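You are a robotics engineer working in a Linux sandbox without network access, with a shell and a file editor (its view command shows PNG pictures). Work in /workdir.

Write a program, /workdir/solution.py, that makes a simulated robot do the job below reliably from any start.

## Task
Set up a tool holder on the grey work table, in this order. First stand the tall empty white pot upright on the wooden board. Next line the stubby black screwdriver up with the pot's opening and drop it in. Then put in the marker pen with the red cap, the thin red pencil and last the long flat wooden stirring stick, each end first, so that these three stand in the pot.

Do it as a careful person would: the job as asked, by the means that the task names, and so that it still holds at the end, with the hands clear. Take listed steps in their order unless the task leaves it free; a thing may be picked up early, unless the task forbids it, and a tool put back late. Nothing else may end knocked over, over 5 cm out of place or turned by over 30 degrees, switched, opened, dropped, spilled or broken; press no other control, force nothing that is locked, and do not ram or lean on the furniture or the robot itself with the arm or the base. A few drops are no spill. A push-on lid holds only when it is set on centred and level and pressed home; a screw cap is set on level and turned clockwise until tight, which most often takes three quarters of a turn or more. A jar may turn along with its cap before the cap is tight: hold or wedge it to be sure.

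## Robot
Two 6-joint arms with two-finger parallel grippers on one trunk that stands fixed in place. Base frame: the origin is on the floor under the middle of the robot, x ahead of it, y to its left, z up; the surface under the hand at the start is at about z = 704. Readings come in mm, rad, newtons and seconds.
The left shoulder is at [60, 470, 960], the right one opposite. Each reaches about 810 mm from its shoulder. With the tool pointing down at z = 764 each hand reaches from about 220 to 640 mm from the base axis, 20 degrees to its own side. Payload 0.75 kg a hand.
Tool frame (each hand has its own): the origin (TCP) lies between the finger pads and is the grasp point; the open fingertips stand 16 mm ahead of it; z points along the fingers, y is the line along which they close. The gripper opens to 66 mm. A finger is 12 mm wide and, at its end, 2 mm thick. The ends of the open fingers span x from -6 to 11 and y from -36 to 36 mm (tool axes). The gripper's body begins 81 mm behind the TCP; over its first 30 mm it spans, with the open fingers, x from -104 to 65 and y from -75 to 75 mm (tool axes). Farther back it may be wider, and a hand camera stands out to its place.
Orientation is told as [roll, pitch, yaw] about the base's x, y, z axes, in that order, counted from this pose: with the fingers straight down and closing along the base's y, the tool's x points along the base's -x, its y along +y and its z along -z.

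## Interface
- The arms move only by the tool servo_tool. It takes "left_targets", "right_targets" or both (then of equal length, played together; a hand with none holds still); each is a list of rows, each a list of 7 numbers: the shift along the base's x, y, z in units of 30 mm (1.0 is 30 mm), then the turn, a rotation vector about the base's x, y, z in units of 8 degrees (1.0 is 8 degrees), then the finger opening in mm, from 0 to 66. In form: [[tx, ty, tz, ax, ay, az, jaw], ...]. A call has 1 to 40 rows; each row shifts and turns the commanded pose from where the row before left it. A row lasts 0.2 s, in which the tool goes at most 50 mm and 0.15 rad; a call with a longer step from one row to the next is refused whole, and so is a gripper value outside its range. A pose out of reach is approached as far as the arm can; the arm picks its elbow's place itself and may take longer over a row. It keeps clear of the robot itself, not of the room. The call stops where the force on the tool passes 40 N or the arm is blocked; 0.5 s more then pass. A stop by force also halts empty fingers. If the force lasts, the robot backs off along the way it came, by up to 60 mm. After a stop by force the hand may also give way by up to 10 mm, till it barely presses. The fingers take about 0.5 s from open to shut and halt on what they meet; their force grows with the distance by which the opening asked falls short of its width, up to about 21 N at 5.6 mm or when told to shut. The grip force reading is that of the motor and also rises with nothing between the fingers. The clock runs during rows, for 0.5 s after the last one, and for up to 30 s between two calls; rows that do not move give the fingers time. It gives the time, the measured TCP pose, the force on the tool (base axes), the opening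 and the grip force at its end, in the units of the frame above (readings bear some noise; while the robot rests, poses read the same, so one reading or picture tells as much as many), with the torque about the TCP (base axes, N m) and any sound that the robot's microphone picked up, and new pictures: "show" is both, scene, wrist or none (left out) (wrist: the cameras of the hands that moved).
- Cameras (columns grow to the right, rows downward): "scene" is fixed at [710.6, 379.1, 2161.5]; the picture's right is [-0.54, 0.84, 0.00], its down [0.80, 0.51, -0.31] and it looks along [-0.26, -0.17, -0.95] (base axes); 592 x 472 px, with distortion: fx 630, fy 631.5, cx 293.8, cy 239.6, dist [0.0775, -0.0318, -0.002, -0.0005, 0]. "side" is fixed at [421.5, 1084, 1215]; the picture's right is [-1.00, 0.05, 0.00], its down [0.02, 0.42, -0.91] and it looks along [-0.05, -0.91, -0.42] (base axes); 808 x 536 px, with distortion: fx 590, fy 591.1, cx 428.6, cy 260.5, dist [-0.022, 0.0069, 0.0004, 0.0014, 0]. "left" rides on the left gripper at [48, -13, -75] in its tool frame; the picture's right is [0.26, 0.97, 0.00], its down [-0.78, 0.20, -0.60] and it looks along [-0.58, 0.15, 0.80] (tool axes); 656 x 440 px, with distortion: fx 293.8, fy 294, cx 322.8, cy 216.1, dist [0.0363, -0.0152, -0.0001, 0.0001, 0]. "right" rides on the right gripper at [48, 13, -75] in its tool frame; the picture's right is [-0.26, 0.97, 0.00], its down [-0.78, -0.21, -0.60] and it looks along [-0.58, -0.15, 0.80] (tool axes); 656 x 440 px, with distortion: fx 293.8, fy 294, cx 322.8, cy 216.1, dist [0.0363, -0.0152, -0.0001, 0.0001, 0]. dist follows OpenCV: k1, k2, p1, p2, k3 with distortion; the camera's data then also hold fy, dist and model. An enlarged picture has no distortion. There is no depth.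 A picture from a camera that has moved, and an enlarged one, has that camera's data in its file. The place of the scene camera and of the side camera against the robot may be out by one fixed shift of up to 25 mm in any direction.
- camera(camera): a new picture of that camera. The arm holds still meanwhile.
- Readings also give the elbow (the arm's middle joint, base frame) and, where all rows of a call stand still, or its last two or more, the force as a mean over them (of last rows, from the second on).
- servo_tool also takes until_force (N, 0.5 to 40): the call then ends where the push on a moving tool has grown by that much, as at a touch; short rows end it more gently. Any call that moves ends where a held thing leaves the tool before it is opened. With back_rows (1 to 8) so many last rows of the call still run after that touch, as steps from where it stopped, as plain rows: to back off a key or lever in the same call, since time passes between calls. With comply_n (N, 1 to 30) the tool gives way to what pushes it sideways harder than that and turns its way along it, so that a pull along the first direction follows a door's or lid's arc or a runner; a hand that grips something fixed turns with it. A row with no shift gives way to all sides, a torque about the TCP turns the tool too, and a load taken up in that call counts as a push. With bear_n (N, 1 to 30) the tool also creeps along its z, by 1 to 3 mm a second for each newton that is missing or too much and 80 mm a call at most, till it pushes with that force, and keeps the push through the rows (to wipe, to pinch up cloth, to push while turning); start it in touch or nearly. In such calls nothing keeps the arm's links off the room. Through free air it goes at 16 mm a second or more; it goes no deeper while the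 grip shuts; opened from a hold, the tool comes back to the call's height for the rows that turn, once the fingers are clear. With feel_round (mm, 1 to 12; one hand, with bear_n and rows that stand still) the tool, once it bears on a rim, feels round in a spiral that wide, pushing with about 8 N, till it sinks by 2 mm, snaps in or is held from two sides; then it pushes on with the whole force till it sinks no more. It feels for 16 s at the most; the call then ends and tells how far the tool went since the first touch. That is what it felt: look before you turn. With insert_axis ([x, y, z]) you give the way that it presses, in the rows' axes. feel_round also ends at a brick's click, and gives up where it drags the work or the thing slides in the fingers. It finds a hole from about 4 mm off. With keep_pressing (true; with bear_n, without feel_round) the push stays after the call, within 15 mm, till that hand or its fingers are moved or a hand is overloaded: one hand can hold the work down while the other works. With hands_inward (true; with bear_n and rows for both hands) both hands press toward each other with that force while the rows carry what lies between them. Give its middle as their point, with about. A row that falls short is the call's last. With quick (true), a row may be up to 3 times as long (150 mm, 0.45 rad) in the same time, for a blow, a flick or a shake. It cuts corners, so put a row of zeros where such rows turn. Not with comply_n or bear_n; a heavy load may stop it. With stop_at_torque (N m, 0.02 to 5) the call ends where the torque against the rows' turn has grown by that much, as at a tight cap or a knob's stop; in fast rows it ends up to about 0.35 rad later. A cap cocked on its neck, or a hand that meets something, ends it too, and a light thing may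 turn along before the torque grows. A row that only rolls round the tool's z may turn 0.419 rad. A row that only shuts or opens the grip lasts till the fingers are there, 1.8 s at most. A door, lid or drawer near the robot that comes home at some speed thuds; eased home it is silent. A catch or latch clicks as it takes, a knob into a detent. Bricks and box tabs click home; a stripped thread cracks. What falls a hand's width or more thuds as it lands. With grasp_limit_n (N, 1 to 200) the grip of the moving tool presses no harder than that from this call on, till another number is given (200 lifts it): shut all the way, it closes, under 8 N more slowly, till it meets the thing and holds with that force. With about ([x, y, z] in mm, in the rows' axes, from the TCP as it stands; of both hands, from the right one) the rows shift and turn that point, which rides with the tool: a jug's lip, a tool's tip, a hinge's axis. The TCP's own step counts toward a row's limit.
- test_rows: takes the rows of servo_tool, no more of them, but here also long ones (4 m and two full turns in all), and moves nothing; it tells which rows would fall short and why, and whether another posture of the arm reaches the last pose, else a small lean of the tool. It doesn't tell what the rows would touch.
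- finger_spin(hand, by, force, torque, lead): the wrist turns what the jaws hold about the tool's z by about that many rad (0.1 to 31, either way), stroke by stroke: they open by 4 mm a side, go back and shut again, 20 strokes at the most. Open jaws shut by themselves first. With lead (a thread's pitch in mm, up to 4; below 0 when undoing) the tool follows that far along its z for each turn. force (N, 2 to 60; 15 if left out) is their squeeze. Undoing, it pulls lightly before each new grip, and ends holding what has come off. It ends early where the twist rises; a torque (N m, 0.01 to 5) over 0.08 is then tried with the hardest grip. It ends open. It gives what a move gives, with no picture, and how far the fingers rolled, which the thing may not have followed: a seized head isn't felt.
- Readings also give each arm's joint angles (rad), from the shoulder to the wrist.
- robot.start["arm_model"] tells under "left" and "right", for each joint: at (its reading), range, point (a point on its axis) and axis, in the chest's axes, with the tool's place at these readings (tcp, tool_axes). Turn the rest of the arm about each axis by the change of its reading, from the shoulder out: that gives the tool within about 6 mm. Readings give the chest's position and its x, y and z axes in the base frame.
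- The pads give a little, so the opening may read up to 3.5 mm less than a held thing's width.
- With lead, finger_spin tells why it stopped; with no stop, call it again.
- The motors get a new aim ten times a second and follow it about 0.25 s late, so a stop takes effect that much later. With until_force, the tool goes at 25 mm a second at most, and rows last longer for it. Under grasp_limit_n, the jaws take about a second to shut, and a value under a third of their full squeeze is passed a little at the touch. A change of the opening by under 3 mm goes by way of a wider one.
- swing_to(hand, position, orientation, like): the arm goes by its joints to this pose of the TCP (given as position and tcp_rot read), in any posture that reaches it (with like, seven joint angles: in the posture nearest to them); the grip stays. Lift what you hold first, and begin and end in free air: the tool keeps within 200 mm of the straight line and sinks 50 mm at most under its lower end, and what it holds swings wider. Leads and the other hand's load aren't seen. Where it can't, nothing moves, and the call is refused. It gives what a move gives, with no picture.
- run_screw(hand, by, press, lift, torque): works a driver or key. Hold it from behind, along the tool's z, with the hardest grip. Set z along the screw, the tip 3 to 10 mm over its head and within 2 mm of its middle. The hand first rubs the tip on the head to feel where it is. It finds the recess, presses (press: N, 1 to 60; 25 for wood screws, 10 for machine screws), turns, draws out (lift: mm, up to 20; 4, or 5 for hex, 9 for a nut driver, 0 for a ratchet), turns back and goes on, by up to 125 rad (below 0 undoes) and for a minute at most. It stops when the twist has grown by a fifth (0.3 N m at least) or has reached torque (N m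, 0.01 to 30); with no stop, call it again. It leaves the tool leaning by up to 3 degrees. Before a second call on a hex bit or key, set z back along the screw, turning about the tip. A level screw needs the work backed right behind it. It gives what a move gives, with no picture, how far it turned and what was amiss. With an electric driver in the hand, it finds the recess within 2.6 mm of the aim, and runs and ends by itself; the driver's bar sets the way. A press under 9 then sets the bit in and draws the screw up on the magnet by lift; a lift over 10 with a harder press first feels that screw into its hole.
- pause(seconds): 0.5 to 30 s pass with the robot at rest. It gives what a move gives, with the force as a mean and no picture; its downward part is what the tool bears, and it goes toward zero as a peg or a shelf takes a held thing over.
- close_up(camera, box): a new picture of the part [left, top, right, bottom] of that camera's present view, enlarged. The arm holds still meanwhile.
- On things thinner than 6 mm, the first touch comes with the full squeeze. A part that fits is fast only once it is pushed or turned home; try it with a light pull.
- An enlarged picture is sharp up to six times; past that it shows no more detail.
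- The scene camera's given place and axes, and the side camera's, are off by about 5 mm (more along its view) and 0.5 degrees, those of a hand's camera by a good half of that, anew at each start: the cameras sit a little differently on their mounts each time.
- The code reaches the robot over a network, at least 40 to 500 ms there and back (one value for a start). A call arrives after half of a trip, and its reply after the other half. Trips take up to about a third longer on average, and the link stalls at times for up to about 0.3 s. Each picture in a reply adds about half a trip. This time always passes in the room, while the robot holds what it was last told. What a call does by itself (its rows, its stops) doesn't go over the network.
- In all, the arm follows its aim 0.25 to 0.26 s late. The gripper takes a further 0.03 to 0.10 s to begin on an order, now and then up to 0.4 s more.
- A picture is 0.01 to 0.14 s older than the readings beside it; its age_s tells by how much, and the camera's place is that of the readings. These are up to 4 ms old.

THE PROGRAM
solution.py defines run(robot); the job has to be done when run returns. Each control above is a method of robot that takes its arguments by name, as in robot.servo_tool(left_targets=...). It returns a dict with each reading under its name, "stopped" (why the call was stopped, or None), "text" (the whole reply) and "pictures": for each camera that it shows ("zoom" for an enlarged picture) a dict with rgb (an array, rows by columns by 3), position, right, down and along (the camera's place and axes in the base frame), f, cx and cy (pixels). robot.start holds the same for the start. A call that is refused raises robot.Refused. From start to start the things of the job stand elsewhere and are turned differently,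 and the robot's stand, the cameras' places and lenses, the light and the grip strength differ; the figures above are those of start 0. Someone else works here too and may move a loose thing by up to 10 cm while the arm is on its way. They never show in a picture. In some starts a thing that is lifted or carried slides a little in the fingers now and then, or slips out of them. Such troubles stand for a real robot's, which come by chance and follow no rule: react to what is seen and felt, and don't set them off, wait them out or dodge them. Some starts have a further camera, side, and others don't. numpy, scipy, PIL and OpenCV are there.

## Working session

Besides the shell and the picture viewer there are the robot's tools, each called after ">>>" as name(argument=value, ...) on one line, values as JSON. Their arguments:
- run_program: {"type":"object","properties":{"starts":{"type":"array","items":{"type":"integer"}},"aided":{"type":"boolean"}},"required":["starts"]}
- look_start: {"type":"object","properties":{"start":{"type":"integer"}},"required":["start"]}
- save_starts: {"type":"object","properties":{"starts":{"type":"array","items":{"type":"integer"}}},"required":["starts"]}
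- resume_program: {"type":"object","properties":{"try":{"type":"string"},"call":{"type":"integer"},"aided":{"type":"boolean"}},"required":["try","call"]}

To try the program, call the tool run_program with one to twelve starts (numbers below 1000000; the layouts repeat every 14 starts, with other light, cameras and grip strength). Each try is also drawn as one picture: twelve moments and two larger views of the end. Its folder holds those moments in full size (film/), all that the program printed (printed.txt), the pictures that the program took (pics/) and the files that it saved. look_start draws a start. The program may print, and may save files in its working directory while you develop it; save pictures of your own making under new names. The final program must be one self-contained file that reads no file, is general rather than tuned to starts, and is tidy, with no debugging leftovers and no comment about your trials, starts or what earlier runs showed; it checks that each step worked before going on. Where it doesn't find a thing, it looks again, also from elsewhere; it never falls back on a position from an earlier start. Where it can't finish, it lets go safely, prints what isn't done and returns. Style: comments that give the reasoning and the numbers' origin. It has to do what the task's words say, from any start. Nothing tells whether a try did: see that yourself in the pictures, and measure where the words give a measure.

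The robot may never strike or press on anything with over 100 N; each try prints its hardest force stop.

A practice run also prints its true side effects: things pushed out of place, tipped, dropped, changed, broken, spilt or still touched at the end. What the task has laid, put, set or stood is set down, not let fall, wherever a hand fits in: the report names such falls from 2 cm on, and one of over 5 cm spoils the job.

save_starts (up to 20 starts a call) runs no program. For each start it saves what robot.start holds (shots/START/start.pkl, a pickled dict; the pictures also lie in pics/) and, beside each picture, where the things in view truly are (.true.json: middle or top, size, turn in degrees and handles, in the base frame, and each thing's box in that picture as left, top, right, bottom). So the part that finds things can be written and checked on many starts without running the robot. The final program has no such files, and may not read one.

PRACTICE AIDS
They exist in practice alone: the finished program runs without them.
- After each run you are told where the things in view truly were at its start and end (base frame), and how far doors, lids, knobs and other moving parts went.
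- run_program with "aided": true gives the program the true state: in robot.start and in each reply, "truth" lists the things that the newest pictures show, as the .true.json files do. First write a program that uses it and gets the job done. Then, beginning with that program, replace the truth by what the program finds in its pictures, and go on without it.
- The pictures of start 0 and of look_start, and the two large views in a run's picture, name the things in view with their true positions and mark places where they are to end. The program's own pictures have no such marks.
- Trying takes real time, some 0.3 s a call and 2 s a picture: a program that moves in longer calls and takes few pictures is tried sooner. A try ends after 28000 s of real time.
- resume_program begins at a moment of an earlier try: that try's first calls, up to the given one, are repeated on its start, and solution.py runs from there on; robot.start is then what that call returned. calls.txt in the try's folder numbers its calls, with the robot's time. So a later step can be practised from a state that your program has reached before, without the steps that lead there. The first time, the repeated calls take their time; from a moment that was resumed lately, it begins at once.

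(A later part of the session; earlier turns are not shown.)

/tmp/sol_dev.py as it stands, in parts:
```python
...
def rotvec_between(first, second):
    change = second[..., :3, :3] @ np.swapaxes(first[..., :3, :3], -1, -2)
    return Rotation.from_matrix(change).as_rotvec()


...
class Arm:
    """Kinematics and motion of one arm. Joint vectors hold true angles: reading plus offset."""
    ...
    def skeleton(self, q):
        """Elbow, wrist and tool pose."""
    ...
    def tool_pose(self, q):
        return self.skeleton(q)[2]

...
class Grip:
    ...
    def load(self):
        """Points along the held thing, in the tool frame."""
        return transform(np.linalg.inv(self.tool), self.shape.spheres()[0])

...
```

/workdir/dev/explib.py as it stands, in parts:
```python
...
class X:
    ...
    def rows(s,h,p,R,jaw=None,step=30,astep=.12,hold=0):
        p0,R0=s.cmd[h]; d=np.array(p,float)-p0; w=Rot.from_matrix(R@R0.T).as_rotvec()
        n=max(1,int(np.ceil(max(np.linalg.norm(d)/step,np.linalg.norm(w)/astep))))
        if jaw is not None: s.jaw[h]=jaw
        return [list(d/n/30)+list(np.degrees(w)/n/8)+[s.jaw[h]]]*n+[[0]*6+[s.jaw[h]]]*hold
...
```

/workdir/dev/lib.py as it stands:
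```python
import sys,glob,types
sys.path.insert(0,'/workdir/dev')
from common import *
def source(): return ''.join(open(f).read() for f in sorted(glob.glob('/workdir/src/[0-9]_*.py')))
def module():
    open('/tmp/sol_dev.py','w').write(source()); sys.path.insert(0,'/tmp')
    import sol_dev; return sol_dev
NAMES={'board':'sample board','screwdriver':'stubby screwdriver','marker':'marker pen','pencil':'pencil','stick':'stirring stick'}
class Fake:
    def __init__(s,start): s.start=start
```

```bash
cd /workdir; cat > /tmp/tq.py <<'E'
import sys,pickle; sys.path.insert(0,'/workdir/dev')
from lib import *
S=module()
np.set_printoptions(precision=2,suppress=True,linewidth=200)
def torques(arm,r):
    h=arm.side; q=np.delete(r[h+'_joint angles'],2)
    W=arm.skeleton(q)[1]; Ws=arm.skeleton(q+1e-4*np.eye(6))[1]
    Jv=(Ws-W)/1e-4/1000
    return q,(Jv@r[h+'_ft_force'])[:3],Jv
if __name__=='__main__':
    log,_=pickle.load(open('/workdir/runs/%s/log.pkl'%sys.argv[1],'rb'))
    d,_=load(int(sys.argv[1].split('start')[1])%14)
    st=dict(log[0][2],pictures=d['pictures'])
    arms={h:S.Arm(Fake(st),h) for h in('left','right')}; q0=0
    for i in range(int(sys.argv[2]),int(sys.argv[3])):
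        n,k,r=log[i]
        h=k.get('hand') or ('left' if 'left_targets' in k else 'right' if 'right_targets' in k else None)
        if h and 'refused' not in r:
            q,t,Jv=torques(arms[h],r)
            cmd=np.sum(k[h+'_targets'],axis=0)[:3]*30 if n=='servo_tool' else 0
            print(i,n[:5],np.round(cmd,1),np.round(r[h+'_position'],1),'F',np.round(r[h+'_ft_force'],1),'M',np.array(r[h+'_moment']),'tau',t,'dq',np.round((q-q0)*1000).astype(int)); q0=q
E
python3 /tmp/tq.py 010_start9 299 308;python3 /tmp/tq.py 010_start9 320 337; python3 /tmp/tq.py 010_start9 350 360;  python3 /tmp/tq.py 010_start6 144 153
```

```text
299 servo [1.3 3.3 1.8] [ 322.9 -155.2  766.8] F [ -6.3 -14.6   4.5] M [ 0.43 -0.08  0.19] tau [-0.48 -1.68  2.57] dq [1093  651 1742 -550 1007 -841]
301 servo [ -0.2   0.7 -30.7] [ 321.8 -155.6  737.7] F [ -6.7 -11.5   7. ] M [-0.35  0.09 -0.21] tau [ 0.29 -2.41  1.75] dq [  1  73 -11 -24 -47  47]
302 servo [ -0.5   1.2 -10. ] [ 321.2 -154.4  726.8] F [ -6.3 -11.5   7.3] M [-0.37  0.07 -0.21] tau [ 0.15 -2.41  1.75] dq [  2  25  -3  -2 -25  16]
303 servo [  1.1  -0.  -10. ] [ 322.  -153.8  716.8] F [ -5.7 -11.2   7.8] M [-0.39  0.04 -0.23] tau [-0.02 -2.54  1.6 ] dq [  0  26  -7 -16 -20  24]
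304 servo [-0.4 -0.9 -6.7] [ 322.8 -153.   715.6] F [-4.7 -2.8 16.2] M [-0.55  0.07 -0.27] tau [ 1.26 -6.7  -1.8 ] dq [ 0  2  0 -3 -6  4]
305 servo [-0.7 -1.6 -4.4] [ 322.8 -153.   715.4] F [-11.2 -15.8  24.5] M [ 0.16 -0.08 -0.06] tau [ 1.17 -9.29  0.2 ] dq [-2  1  0 -2  0  0]
306 servo [0. 0. 0.] [ 324.1 -151.1  715.6] F [0.1 0.4 0.9] M [ 0.3  -0.09  0.16] tau [ 0.04 -0.42 -0.26] dq [ 2  2 -7 -2  2 -9]
307 servo [-2.3 -3.1 53.2] [ 320.2 -153.9  760.3] F [ 6.3 12.9 -9.4] M [ 0.4 -0.1  0.2] tau [ 0.13  3.74 -1.3 ] dq [   0 -112   23   56   93  -75]
321 servo [  0.4  -1.4 -18.2] [ 411.4  -73.1 1013.6] F [1.6 3.3 7.5] M [-0.35  0.03 -0.2 ] tau [ 0.5  -2.22 -2.42] dq [ 719  150 2044 -881 -454  707]
322 servo [-2.4 -2.4 -8.6] [ 409.   -75.7 1004.8] F [0.8 3.5 7. ] M [-0.4   0.03 -0.18] tau [ 0.73 -2.1  -2.2 ] dq [ -3   5  19  14 -10 -14]
323 servo [  -0.2    0.7 -100.4] [408.6 -76.5 903.9] F [3.5 3.4 7. ] M [-0.47  0.18 -0.05] tau [ 0.09 -2.38 -2.4 ] dq [   0  250   66  312 -243 -368]
324 servo [ 3.4 -0.6  2.2] [411.6 -78.3 903.6] F [4.8 1.2 1.5] M [ 0.33 -0.19  0.19] tau [-0.77 -0.49 -1.34] dq [  0   2   2  28   4 -21]
325 servo [0.9 1.5 3.7] [411.3 -78.  903.3] F [-0.9 -3.   0.1] M [ 0.28 -0.19  0.19] tau [-0.57 -0.05  0.64] dq [ 1  0  0  5  1 -2]
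326 servo [  0.7   1.4 -10. ] [410.6 -77.  895.6] F [-7.4 -7.4  6.2] M [-0.47  0.17 -0.03] tau [-0.24 -2.1   1.6 ] dq [  2  24   0  14 -28 -28]
327 servo [  1.7   0.  -10. ] [410.8 -77.2 884.7] F [-8.4 -5.7  7.5] M [-0.42  0.17 -0.06] tau [ 0.42 -2.42  1.42] dq [ -3  37  -2  11 -34 -19]
328 servo [  1.5   0.2 -10. ] [414.1 -77.8 875.1] F [-7.3 -8.3  5.6] M [-0.06  0.01  0.07] tau [-0.5  -1.65  2.02] dq [  3  31  -5  41 -25 -40]
329 servo [ -1.   0. -10.] [412.8 -76.5 868.1] F [-7.1 -5.8  9.3] M [-0.44  0.19 -0.02] tau [ 0.1  -2.9   1.08] dq [ -2  23  -3  -7 -19   1]
330 servo [ 0.2 -0.4 -5.5] [413.2 -76.2 866.7] F [-7.9 -6.5 11.3] M [-0.41  0.16  0.02] tau [ 0.1  -3.53  1.1 ] dq [  0   9  -2   7 -18  -8]
331 servo [-0.4 -1.2 -5. ] [414.  -75.8 866. ] F [-9.7 -8.9 11.7] M [ 0.18 -0.09  0.07] tau [-0.11 -3.56  1.83] dq [ 2  3 -2 11  2 -4]
332 servo [0. 0. 6.] [414.2 -75.5 865.3] F [-6.2 -4.6  2.4] M [ 0.61 -0.34 -0.02] tau [ 0.22 -0.55  1.69] dq [ 0  0 -3 -4  9  5]
333 servo [0. 0. 0.] [414.6 -74.9 866.8] F [1.5 0.3 0.1] M [-0.07  0.04  0.02] tau [-0.26 -0.08 -0.36] dq [ 0 -5 -2 -5  7  6]
334 servo [-16.5 -28.5  26.7] [ 396.6 -104.5  877.4] F [  9.2   8.6 -11.6] M [ 0.4  -0.14  0.01] tau [ 0.24  3.45 -1.74] dq [ -28 -105  126  -36   12   14]
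335 servo [ 0.  0. 45.] [ 395.5 -105.2  919.7] F [  3.    3.5 -10.1] M [ 0.39 -0.11  0.07] tau [0.25 3.3  0.64] dq [  -2 -138    1  -86  121  115]
336 servo [0. 0. 0.] [ 396.9 -106.6  919.6] F [ 4.8  2.6 -9.9] M [ 0.29 -0.14  0.21] tau [-0.32  3.26  0.41] dq [-3 -2  0  0  3  7]
350 servo [ 5.  -0.9  4.8] [475.  358.1 774.2] F [-15.2   3.2   2.7] M [-0.1  -0.4   0.07] tau [ 0.14 -1.33  1.93] dq [ 225  805 1358   82 1379   77]
352 servo [ -1.7  -5.  -32.5] [475.7 353.7 745.3] F [0.3 0.7 4.8] M [0.02 0.44 0.08] tau [-0.38 -2.43 -1.17] dq [ 12  55   0  -2 -70 -18]
353 servo [-2.2  0.  -3.6] [473.3 353.9 740.4] F [-5.   1.5  4. ] M [-0.05  0.08  0.07] tau [-0.14 -1.83  0.01] dq [ 2 11  0 -1  0 -1]
354 servo [  0.3   0.  -10. ] [470.9 353.4 730.4] F [-8.7  2.4  6.2] M [ 0.08  0.45 -0.05] tau [-0.13 -2.71  0.25] dq [  2  21  -2   0 -14   0]
355 servo [  1.9   0.5 -10. ] [470.9 352.8 721.4] F [-7.8  2.2  9.5] M [ 0.09  0.51 -0.15] tau [-0.14 -4.34 -0.64] dq [  0  21  -5   3 -17 -23]
356 servo [ 1.9  1.  -5.6] [471.2 352.8 721.1] F [-9.1  1.8 18.7] M [-0.29  0.79 -0.41] tau [ 0.21 -8.93 -2.55] dq [ 0  2 -4  2  5 -2]
357 servo [ 1.9  1.4 -4.2] [471.3 352.8 721. ] F [-12.6   2.5  25.8] M [-0.43  1.02 -0.57] tau [  0.29 -12.31  -3.5 ] dq [ 0  1  0  0 -2  4]
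358 servo [0. 0. 0.] [473.  352.2 721.6] F [-4.8  0.2 -0.8] M [ 0.03 -0.34 -0.03] tau [0.48 0.66 1.08] dq [-2 -3  0  2 -5 10]
359 servo [0. 0. 0.] [472.5 350.6 721.6] F [-1.8  1.5 -0.4] M [-0.04 -0.3  -0.03] tau [-0.52  0.32  0.49] dq [ 4  0  0  5  0 -3]
144 servo [-1.4 -0.2 -0.5] [ 496.2 -277.5  775.3] F [ 0.5 -1.4  3.1] M [0.31 0.05 0.26] tau [-0.55 -1.15 -0.46] dq [ 520  534 2009 1752 -257 2152]
146 servo [  1.1   1.2 -30.1] [ 492.9 -277.8  743.6] F [-9.  -3.1  8.1] M [-0.3  -0.18 -0.24] tau [ 0.66 -2.51  1.25] dq [   0   84    2 -324    9  337]
147 servo [6.1 2.8 2.6] [ 497.7 -274.9  745.2] F [-10.8  -5.    9.4] M [ 0.02  0.05 -0.07] tau [ 0.38 -2.89  1.68] dq [  0   5 -13 -53   0  40]
148 servo [  0.5  -0.6 -10. ] [ 499.3 -276.4  736.3] F [-9.3 -2.5  8.6] M [-0.21 -0.25 -0.26] tau [ 0.88 -2.63  1.23] dq [  -9   26   -3 -120    0  120]
149 servo [ -0.7   2.3 -10. ] [ 498.9 -274.8  727.3] F [-10.9  -6.4  12.1] M [0.16 0.38 0.04] tau [-0.07 -3.63  1.68] dq [  6  28 -11 -51  -5  61]
150 servo [  0.   -0.3 -10. ] [ 501.1 -271.7  727.7] F [-0.7  1.  -0.6] M [-0.15 -0.2  -0.2 ] tau [0.45 0.23 0.11] dq [  5   5  -3 -52 -12  65]
151 servo [0. 0. 0.] [ 501.4 -268.6  729.1] F [-2.1  2.   0.1] M [-0.22 -0.32 -0.05] tau [1.04 0.02 0.2 ] dq [  3  -1  -2 -16   0   4]
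152 servo [ 0.  0. 90.] [ 500.7 -271.5  806.2] F [ 12.2   6.1 -10.2] M [0.3  0.01 0.26] tau [-0.29  3.95 -1.25] dq [  -5 -220   21  857    7 -878]
```

```bash
cd /workdir; cp /tmp/tq.py dev/tq.py; cat > /tmp/tq2.py <<'E'
import sys,pickle,glob; sys.path.insert(0,'/workdir/dev')
from tq import *
for f in sorted(glob.glob('/workdir/runs/0[01][069]*/log.pkl')):
    log,_=pickle.load(open(f,'rb')); s=int(f.split('start')[1].split('/')[0])
    d,_=load(s); st=dict(log[0][2],pictures=d['pictures'])
    for h in('left','right'):
        arm=S.Arm(Fake(st),h); rows=[]; q0=None
        for n,k,r in log:
            if 'refused' in r: continue
            if h+'_joint angles' not in r: continue
            q,t,Jv=torques(arm,r)
            Jw=S.rotvec_between(arm.tool_pose(q),arm.tool_pose(q+1e-4*np.eye(6)))/1e-4
            t=np.r_[t,Jw[3:]@r[h+'_moment']]
            if n=='servo_tool' and h+'_targets' in k and not r['stopped']: rows.append(np.r_[q-q0,t,r[h+'_position'][2]])
            q0=q
        R=np.array(rows)
        if len(R)<5: continue
        out=''
        for j in range(6):
            for sg in(1,-1):
                m=(sg*R[:,j]>0.015)&(R[:,12]>730)
                out+=' %5.2f±%.2f'%(np.median(R[m,6+j]),R[m,6+j].std()) if m.sum()>1 else '     -     '
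            out+=' |'
        print(f.split('/')[-2][:11].ljust(11),h[0],out)
E
python3 /tmp/tq2.py
```

```text
009_start0  l      -          -      | -1.50±0.69  3.37±0.69 | -1.65±0.22  2.54±0.29 | -0.07±0.07  0.03±0.03 | -0.30±0.03  0.34±0.14 |  0.02±0.04 -0.07±0.05 |
009_start0  r  -0.87±0.09     -      | -2.14±0.30  4.41±0.64 | -1.53±0.55  2.58±1.09 | -0.06±0.02  0.05±0.05 | -0.42±0.03  0.41±0.14 |  0.04±0.05 -0.05±0.06 |
009_start15 l      -          -      | -2.31±1.46  4.16±0.30 | -2.03±0.08  2.44±0.04 |     -          -      | -0.31±0.03  0.33±0.11 |  0.01±0.01     -      |
009_start15 r      -          -      | -1.39±0.14  2.64±0.20 | -1.29±0.54     -      | -0.05±0.05  0.06±0.02 |  0.01±0.36  0.36±0.05 |  0.04±0.02 -0.05±0.02 |
009_start9  l      -          -      | -2.04±0.41  4.05±0.57 | -1.72±0.15  2.19±0.22 |     -       0.03±0.02 | -0.39±0.03  0.41±0.01 | -0.03±0.03  0.01±0.02 |
009_start9  r      -          -      | -1.69±0.13  4.62±0.77 | -1.39±0.35     -      | -0.10±0.03  0.14±0.03 | -0.44±0.00  0.43±0.04 |  0.01±0.03 -0.04±0.02 |
010_start0  l      -          -      | -2.20±0.34  4.76±0.55 | -1.97±0.29  2.65±0.27 |     -          -      | -0.31±0.02  0.36±0.13 |     -          -      |
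010_start0  r      -          -      | -2.00±0.39  3.75±0.54 | -1.26±0.87  2.54±0.17 | -0.07±0.04  0.09±0.03 | -0.40±0.21  0.40±0.03 |  0.07±0.04 -0.03±0.04 |
010_start15 l      -          -      | -2.30±0.51  3.99±0.44 | -1.75±0.23  2.63±0.34 |     -          -      | -0.30±0.02  0.33±0.05 | -0.00±0.05     -      |
010_start15 r      -          -      | -1.74±0.36  3.38±0.55 | -0.68±0.97     -      | -0.06±0.02  0.06±0.03 | -0.32±0.24  0.33±0.02 |  0.05±0.03 -0.06±0.02 |
010_start6  l      -          -      | -1.98±0.38  4.65±0.45 | -1.86±0.24  2.53±0.23 | -0.13±0.02  0.10±0.03 | -0.29±0.02  0.33±0.05 |  0.08±0.04 -0.07±0.04 |
010_start6  r      -          -      | -2.61±0.38  4.21±0.36 | -0.99±1.25  2.65±0.44 | -0.07±0.04  0.07±0.04 | -0.41±0.26  0.40±0.03 |  0.05±0.03 -0.04±0.05 |
010_start9  l      -          -      | -2.23±0.42  4.05±0.63 | -0.79±1.27  1.93±0.37 |     -       0.07±0.06 | -0.43±0.04  0.43±0.12 |  0.01±0.03  0.05±0.05 |
010_start9  r      -       0.41±0.17 | -2.22±0.39  4.12±0.51 | -1.50±0.63  2.19±0.30 | -0.09±0.05  0.09±0.05 | -0.42±0.09  0.42±0.11 |  0.05±0.05 -0.05±0.05 |
```

```bash
cd /workdir; python3 - <<'E'
import sys; sys.path.insert(0,'/workdir/dev')
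from lib import *
d,T=load(0); print(d['arm_model']['right']['range'],d['arm_model']['left']['range'])
E
grep -h -B2 "REFUSED" runs/0{09,10}*/notes.txt | cut -c1-140 | sed 's/  */ /g' | head -120
```

```text
[[-3.05433, 3.05433], [-1.81514, 1.22173], [0.0, 0.0], [0.03491, 3.10669], [-3.05433, 3.05433], [-1.8326, 2.19911], [-3.05433, 3.05433]] [[-3.05433, 3.05433], [-1.81514, 1.22173], [0.0, 0.0], [0.03491, 3.10669], [-3.05433, 3.05433], [-1.8326, 2.19911], [-3.05433, 3.05433]]
 #222 camera {'camera': 'left'}
HELD stirring stick middle off (tool axes) [5.46 2.15 1.72] tilt 2 expected 2 z [742.0, 755.0]
#223 swing_to REFUSED it found no way there; nothing moved [-0.04 0.23 0. 2.19 0.96 0.13 0.84]
--
 #252 camera {'camera': 'left'}
HELD stirring stick middle off (tool axes) [6.97 0.14 2.38] tilt 1 expected 2 z [745.0, 756.0]
#253 swing_to REFUSED it found no way there; nothing moved [0.09 0.18 0. 2.16 1.01 0.06 0.58]
--
 #283 camera {'camera': 'left'}
HELD stirring stick middle off (tool axes) [6.27 0.36 0.39] tilt 2 expected 2 z [745.0, 756.0]
#284 swing_to REFUSED it found no way there; nothing moved [0.1 0.18 0. 2.16 1.01 0.06 0.58]
--
 #119 camera {'camera': 'right'}
HELD stubby screwdriver middle off (tool axes) [-7.75 -4.04 2.57] tilt 19 expected 1 z [756.0, 800.0]
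#120 swing_to REFUSED it found no way there; nothing moved [ 0.37 0.35 0. 2.08 -0.94 -0.07 1.28]
--
 #153 camera {'camera': 'right'}
HELD stubby screwdriver middle off (tool axes) [-5.18 -4.71 3.46] tilt 9 expected 0 z [758.0, 797.0]
#154 swing_to REFUSED it found no way there; nothing moved [ 0.4 0.34 0. 2.1 -0.84 -0.05 1.26]
--
 #107 camera {'camera': 'right'}
HELD stubby screwdriver middle off (tool axes) [0.9 1.83 1.06] tilt 3 expected 0 z [759.0, 794.0]
#108 swing_to REFUSED it found no way there; nothing moved [ 0.52 0.39 0. 1.95 -1.66 0.13 -0.81]
 #109 swing_to r 0 t136.6 [ 388. -349. 837.] [ 0.16 0.11 2.41 -2.09 -0.4 -1.93] F [ 8. 2. -8.] w 33.2 
#110 swing_to REFUSED it found no way there; nothing moved [ 0.52 0.25 0. 1.95 -1.67 0.13 -0.81]
 #111 swing_to r 0 t138.1 [ 408. -345. 988.] [ 0.16 -0.32 2.41 -2.09 -0.4 -1.93] F [12. 4. -3.] w 33.2 
#112 swing_to REFUSED it found no way there; nothing moved [ 0.52 -0.12 0. 1.95 -1.67 0.13 -0.81]
--
 #150 camera {'camera': 'right'}
HELD stubby screwdriver middle off (tool axes) [-0.39 -1.62 0.2 ] tilt 2 expected 0 z [763.0, 797.0]
#151 swing_to REFUSED it found no way there; nothing moved [ 0.42 0.35 0. 2.07 -1.19 -0.05 -0.37]
 #152 swing_to r 0 t189.8 [ 390. -350. 838.] [ 0.07 0.13 2.48 -1.56 -0.5 0.64] F [ 8. 2. -9.] w 34.2 
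#153 swing_to REFUSED it found no way there; nothing moved [ 0.42 0.21 0. 2.07 -1.19 -0.05 -0.37]
 #154 swing_to r 0 t191.4 [ 409. -349. 986.] [ 0.07 -0.29 2.48 -1.58 -0.5 0.65] F [12. -0. -1.] w 34.2 
#155 swing_to REFUSED it found no way there; nothing moved [ 0.42 -0.16 0. 2.07 -1.2 -0.05 -0.36]
--
 #309 swing_to r 0 t454.3 [ 331. -133. 823.] [ 1.1 0.51 1.74 -0.54 1.01 -0.84] F [ 0. 3. -8.] w 5.6 
 #310 swing_to r 0 t456.3 [414. -82. 935.] [ 0.91 0.25 1.89 -0.75 0.3 -0.02] F [10. 14. -3.] w 5.6 
#311 swing_to REFUSED it found no way there; nothing moved [ 0.72 -0.08 0. 2.03 -1. -0.42 0.84]
 #312 swing_to r 0 t457.9 [ 411. -84. 1018.] [ 0.91 0.09 1.89 -0.74 0.3 -0.03] F [ 7. 8. -3.] w 5.5 
#313 swing_to REFUSED it found no way there; nothing moved [ 0.72 -0.08 0. 2.03 -1. -0.42 0.84]
--
 #382 swing_to l 0 t559.5 [481. 346. 797.] [0.26 0.76 1.35 0.07 1.39 0.06] F [18. -4. -6.] w 21.0 
 #383 swing_to l 0 t561.6 [565. 204. 904.] [ 0.58 0.48 1.56 -0.54 0.57 0.44] F [13. -9. -4.] w 21.0 
#384 swing_to REFUSED it found no way there; nothing moved [ 0.91 0.12 0. 1.77 -1.17 -0.27 0.83]
 #385 swing_to l 0 t563.3 [566. 204. 994.] [ 0.58 0.32 1.56 -0.54 0.56 0.44] F [13. -9. 1.] w 21.0 
#386 swing_to REFUSED it found no way there; nothing moved [ 0.91 0.02 0. 1.77 -1.17 -0.27 0.83]
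 #387 swing_to l 0 t565.2 [ 514. 238. 1218.] [ 0.58 -0.09 1.56 -0.55 0.57 0.45] F [ 6. -3. -3.] w 21.0 
#388 swing_to REFUSED it found no way there; nothing moved [ 0.91 -0.23 0. 1.77 -1.17 -0.27 0.83]
--
 #427 swing_to l 0 t622.3 [481. 347. 798.] [0.25 0.75 1.36 0.08 1.38 0.07] F [16. -4. -6.] w 20.8 
 #428 swing_to l 0 t624.3 [566. 206. 905.] [ 0.58 0.48 1.56 -0.55 0.56 0.45] F [ 15. -10. -3.] w 20.9 
#429 swing_to REFUSED it found no way there; nothing moved [ 0.91 0.12 0. 1.76 -1.17 -0.27 0.83]
 #430 swing_to l 0 t625.9 [567. 206. 992.] [ 0.58 0.33 1.57 -0.55 0.56 0.45] F [12. -6. -2.] w 20.9 
#431 swing_to REFUSED it found no way there; nothing moved [ 0.91 0.02 0. 1.76 -1.17 -0.27 0.83]
 #432 swing_to l 0 t627.8 [ 515. 239. 1217.] [ 0.58 -0.09 1.57 -0.53 0.56 0.44] F [ 7. -6. 0.] w 20.8 
#433 swing_to REFUSED it found no way there; nothing moved [ 0.91 -0.23 0. 1.76 -1.17 -0.27 0.83]
--
 #474 swing_to l 0 t687.0 [478. 349. 797.] [0.25 0.75 1.37 0.08 1.38 0.07] F [ 8. -2. -6.] w 21.0 
 #475 swing_to l 0 t689.1 [565. 207. 904.] [ 0.57 0.48 1.56 -0.53 0.56 0.44] F [14. -9. -5.] w 21.0 
#476 swing_to REFUSED it found no way there; nothing moved [ 0.91 0.12 0. 1.76 -1.17 -0.27 0.83]
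 #477 swing_to l 0 t690.7 [566. 206. 992.] [ 0.58 0.32 1.57 -0.53 0.56 0.45] F [12. -9. -1.] w 21.0 
#478 swing_to REFUSED it found no way there; nothing moved [ 0.91 0.02 0. 1.76 -1.17 -0.27 0.83]
 #479 swing_to l 0 t692.6 [ 514. 240. 1218.] [ 0.57 -0.1 1.57 -0.53 0.56 0.44] F [ 9. -4. 0.] w 21.0 
#480 swing_to REFUSED it found no way there; nothing moved [ 0.91 -0.23 0. 1.76 -1.17 -0.27 0.83]
```

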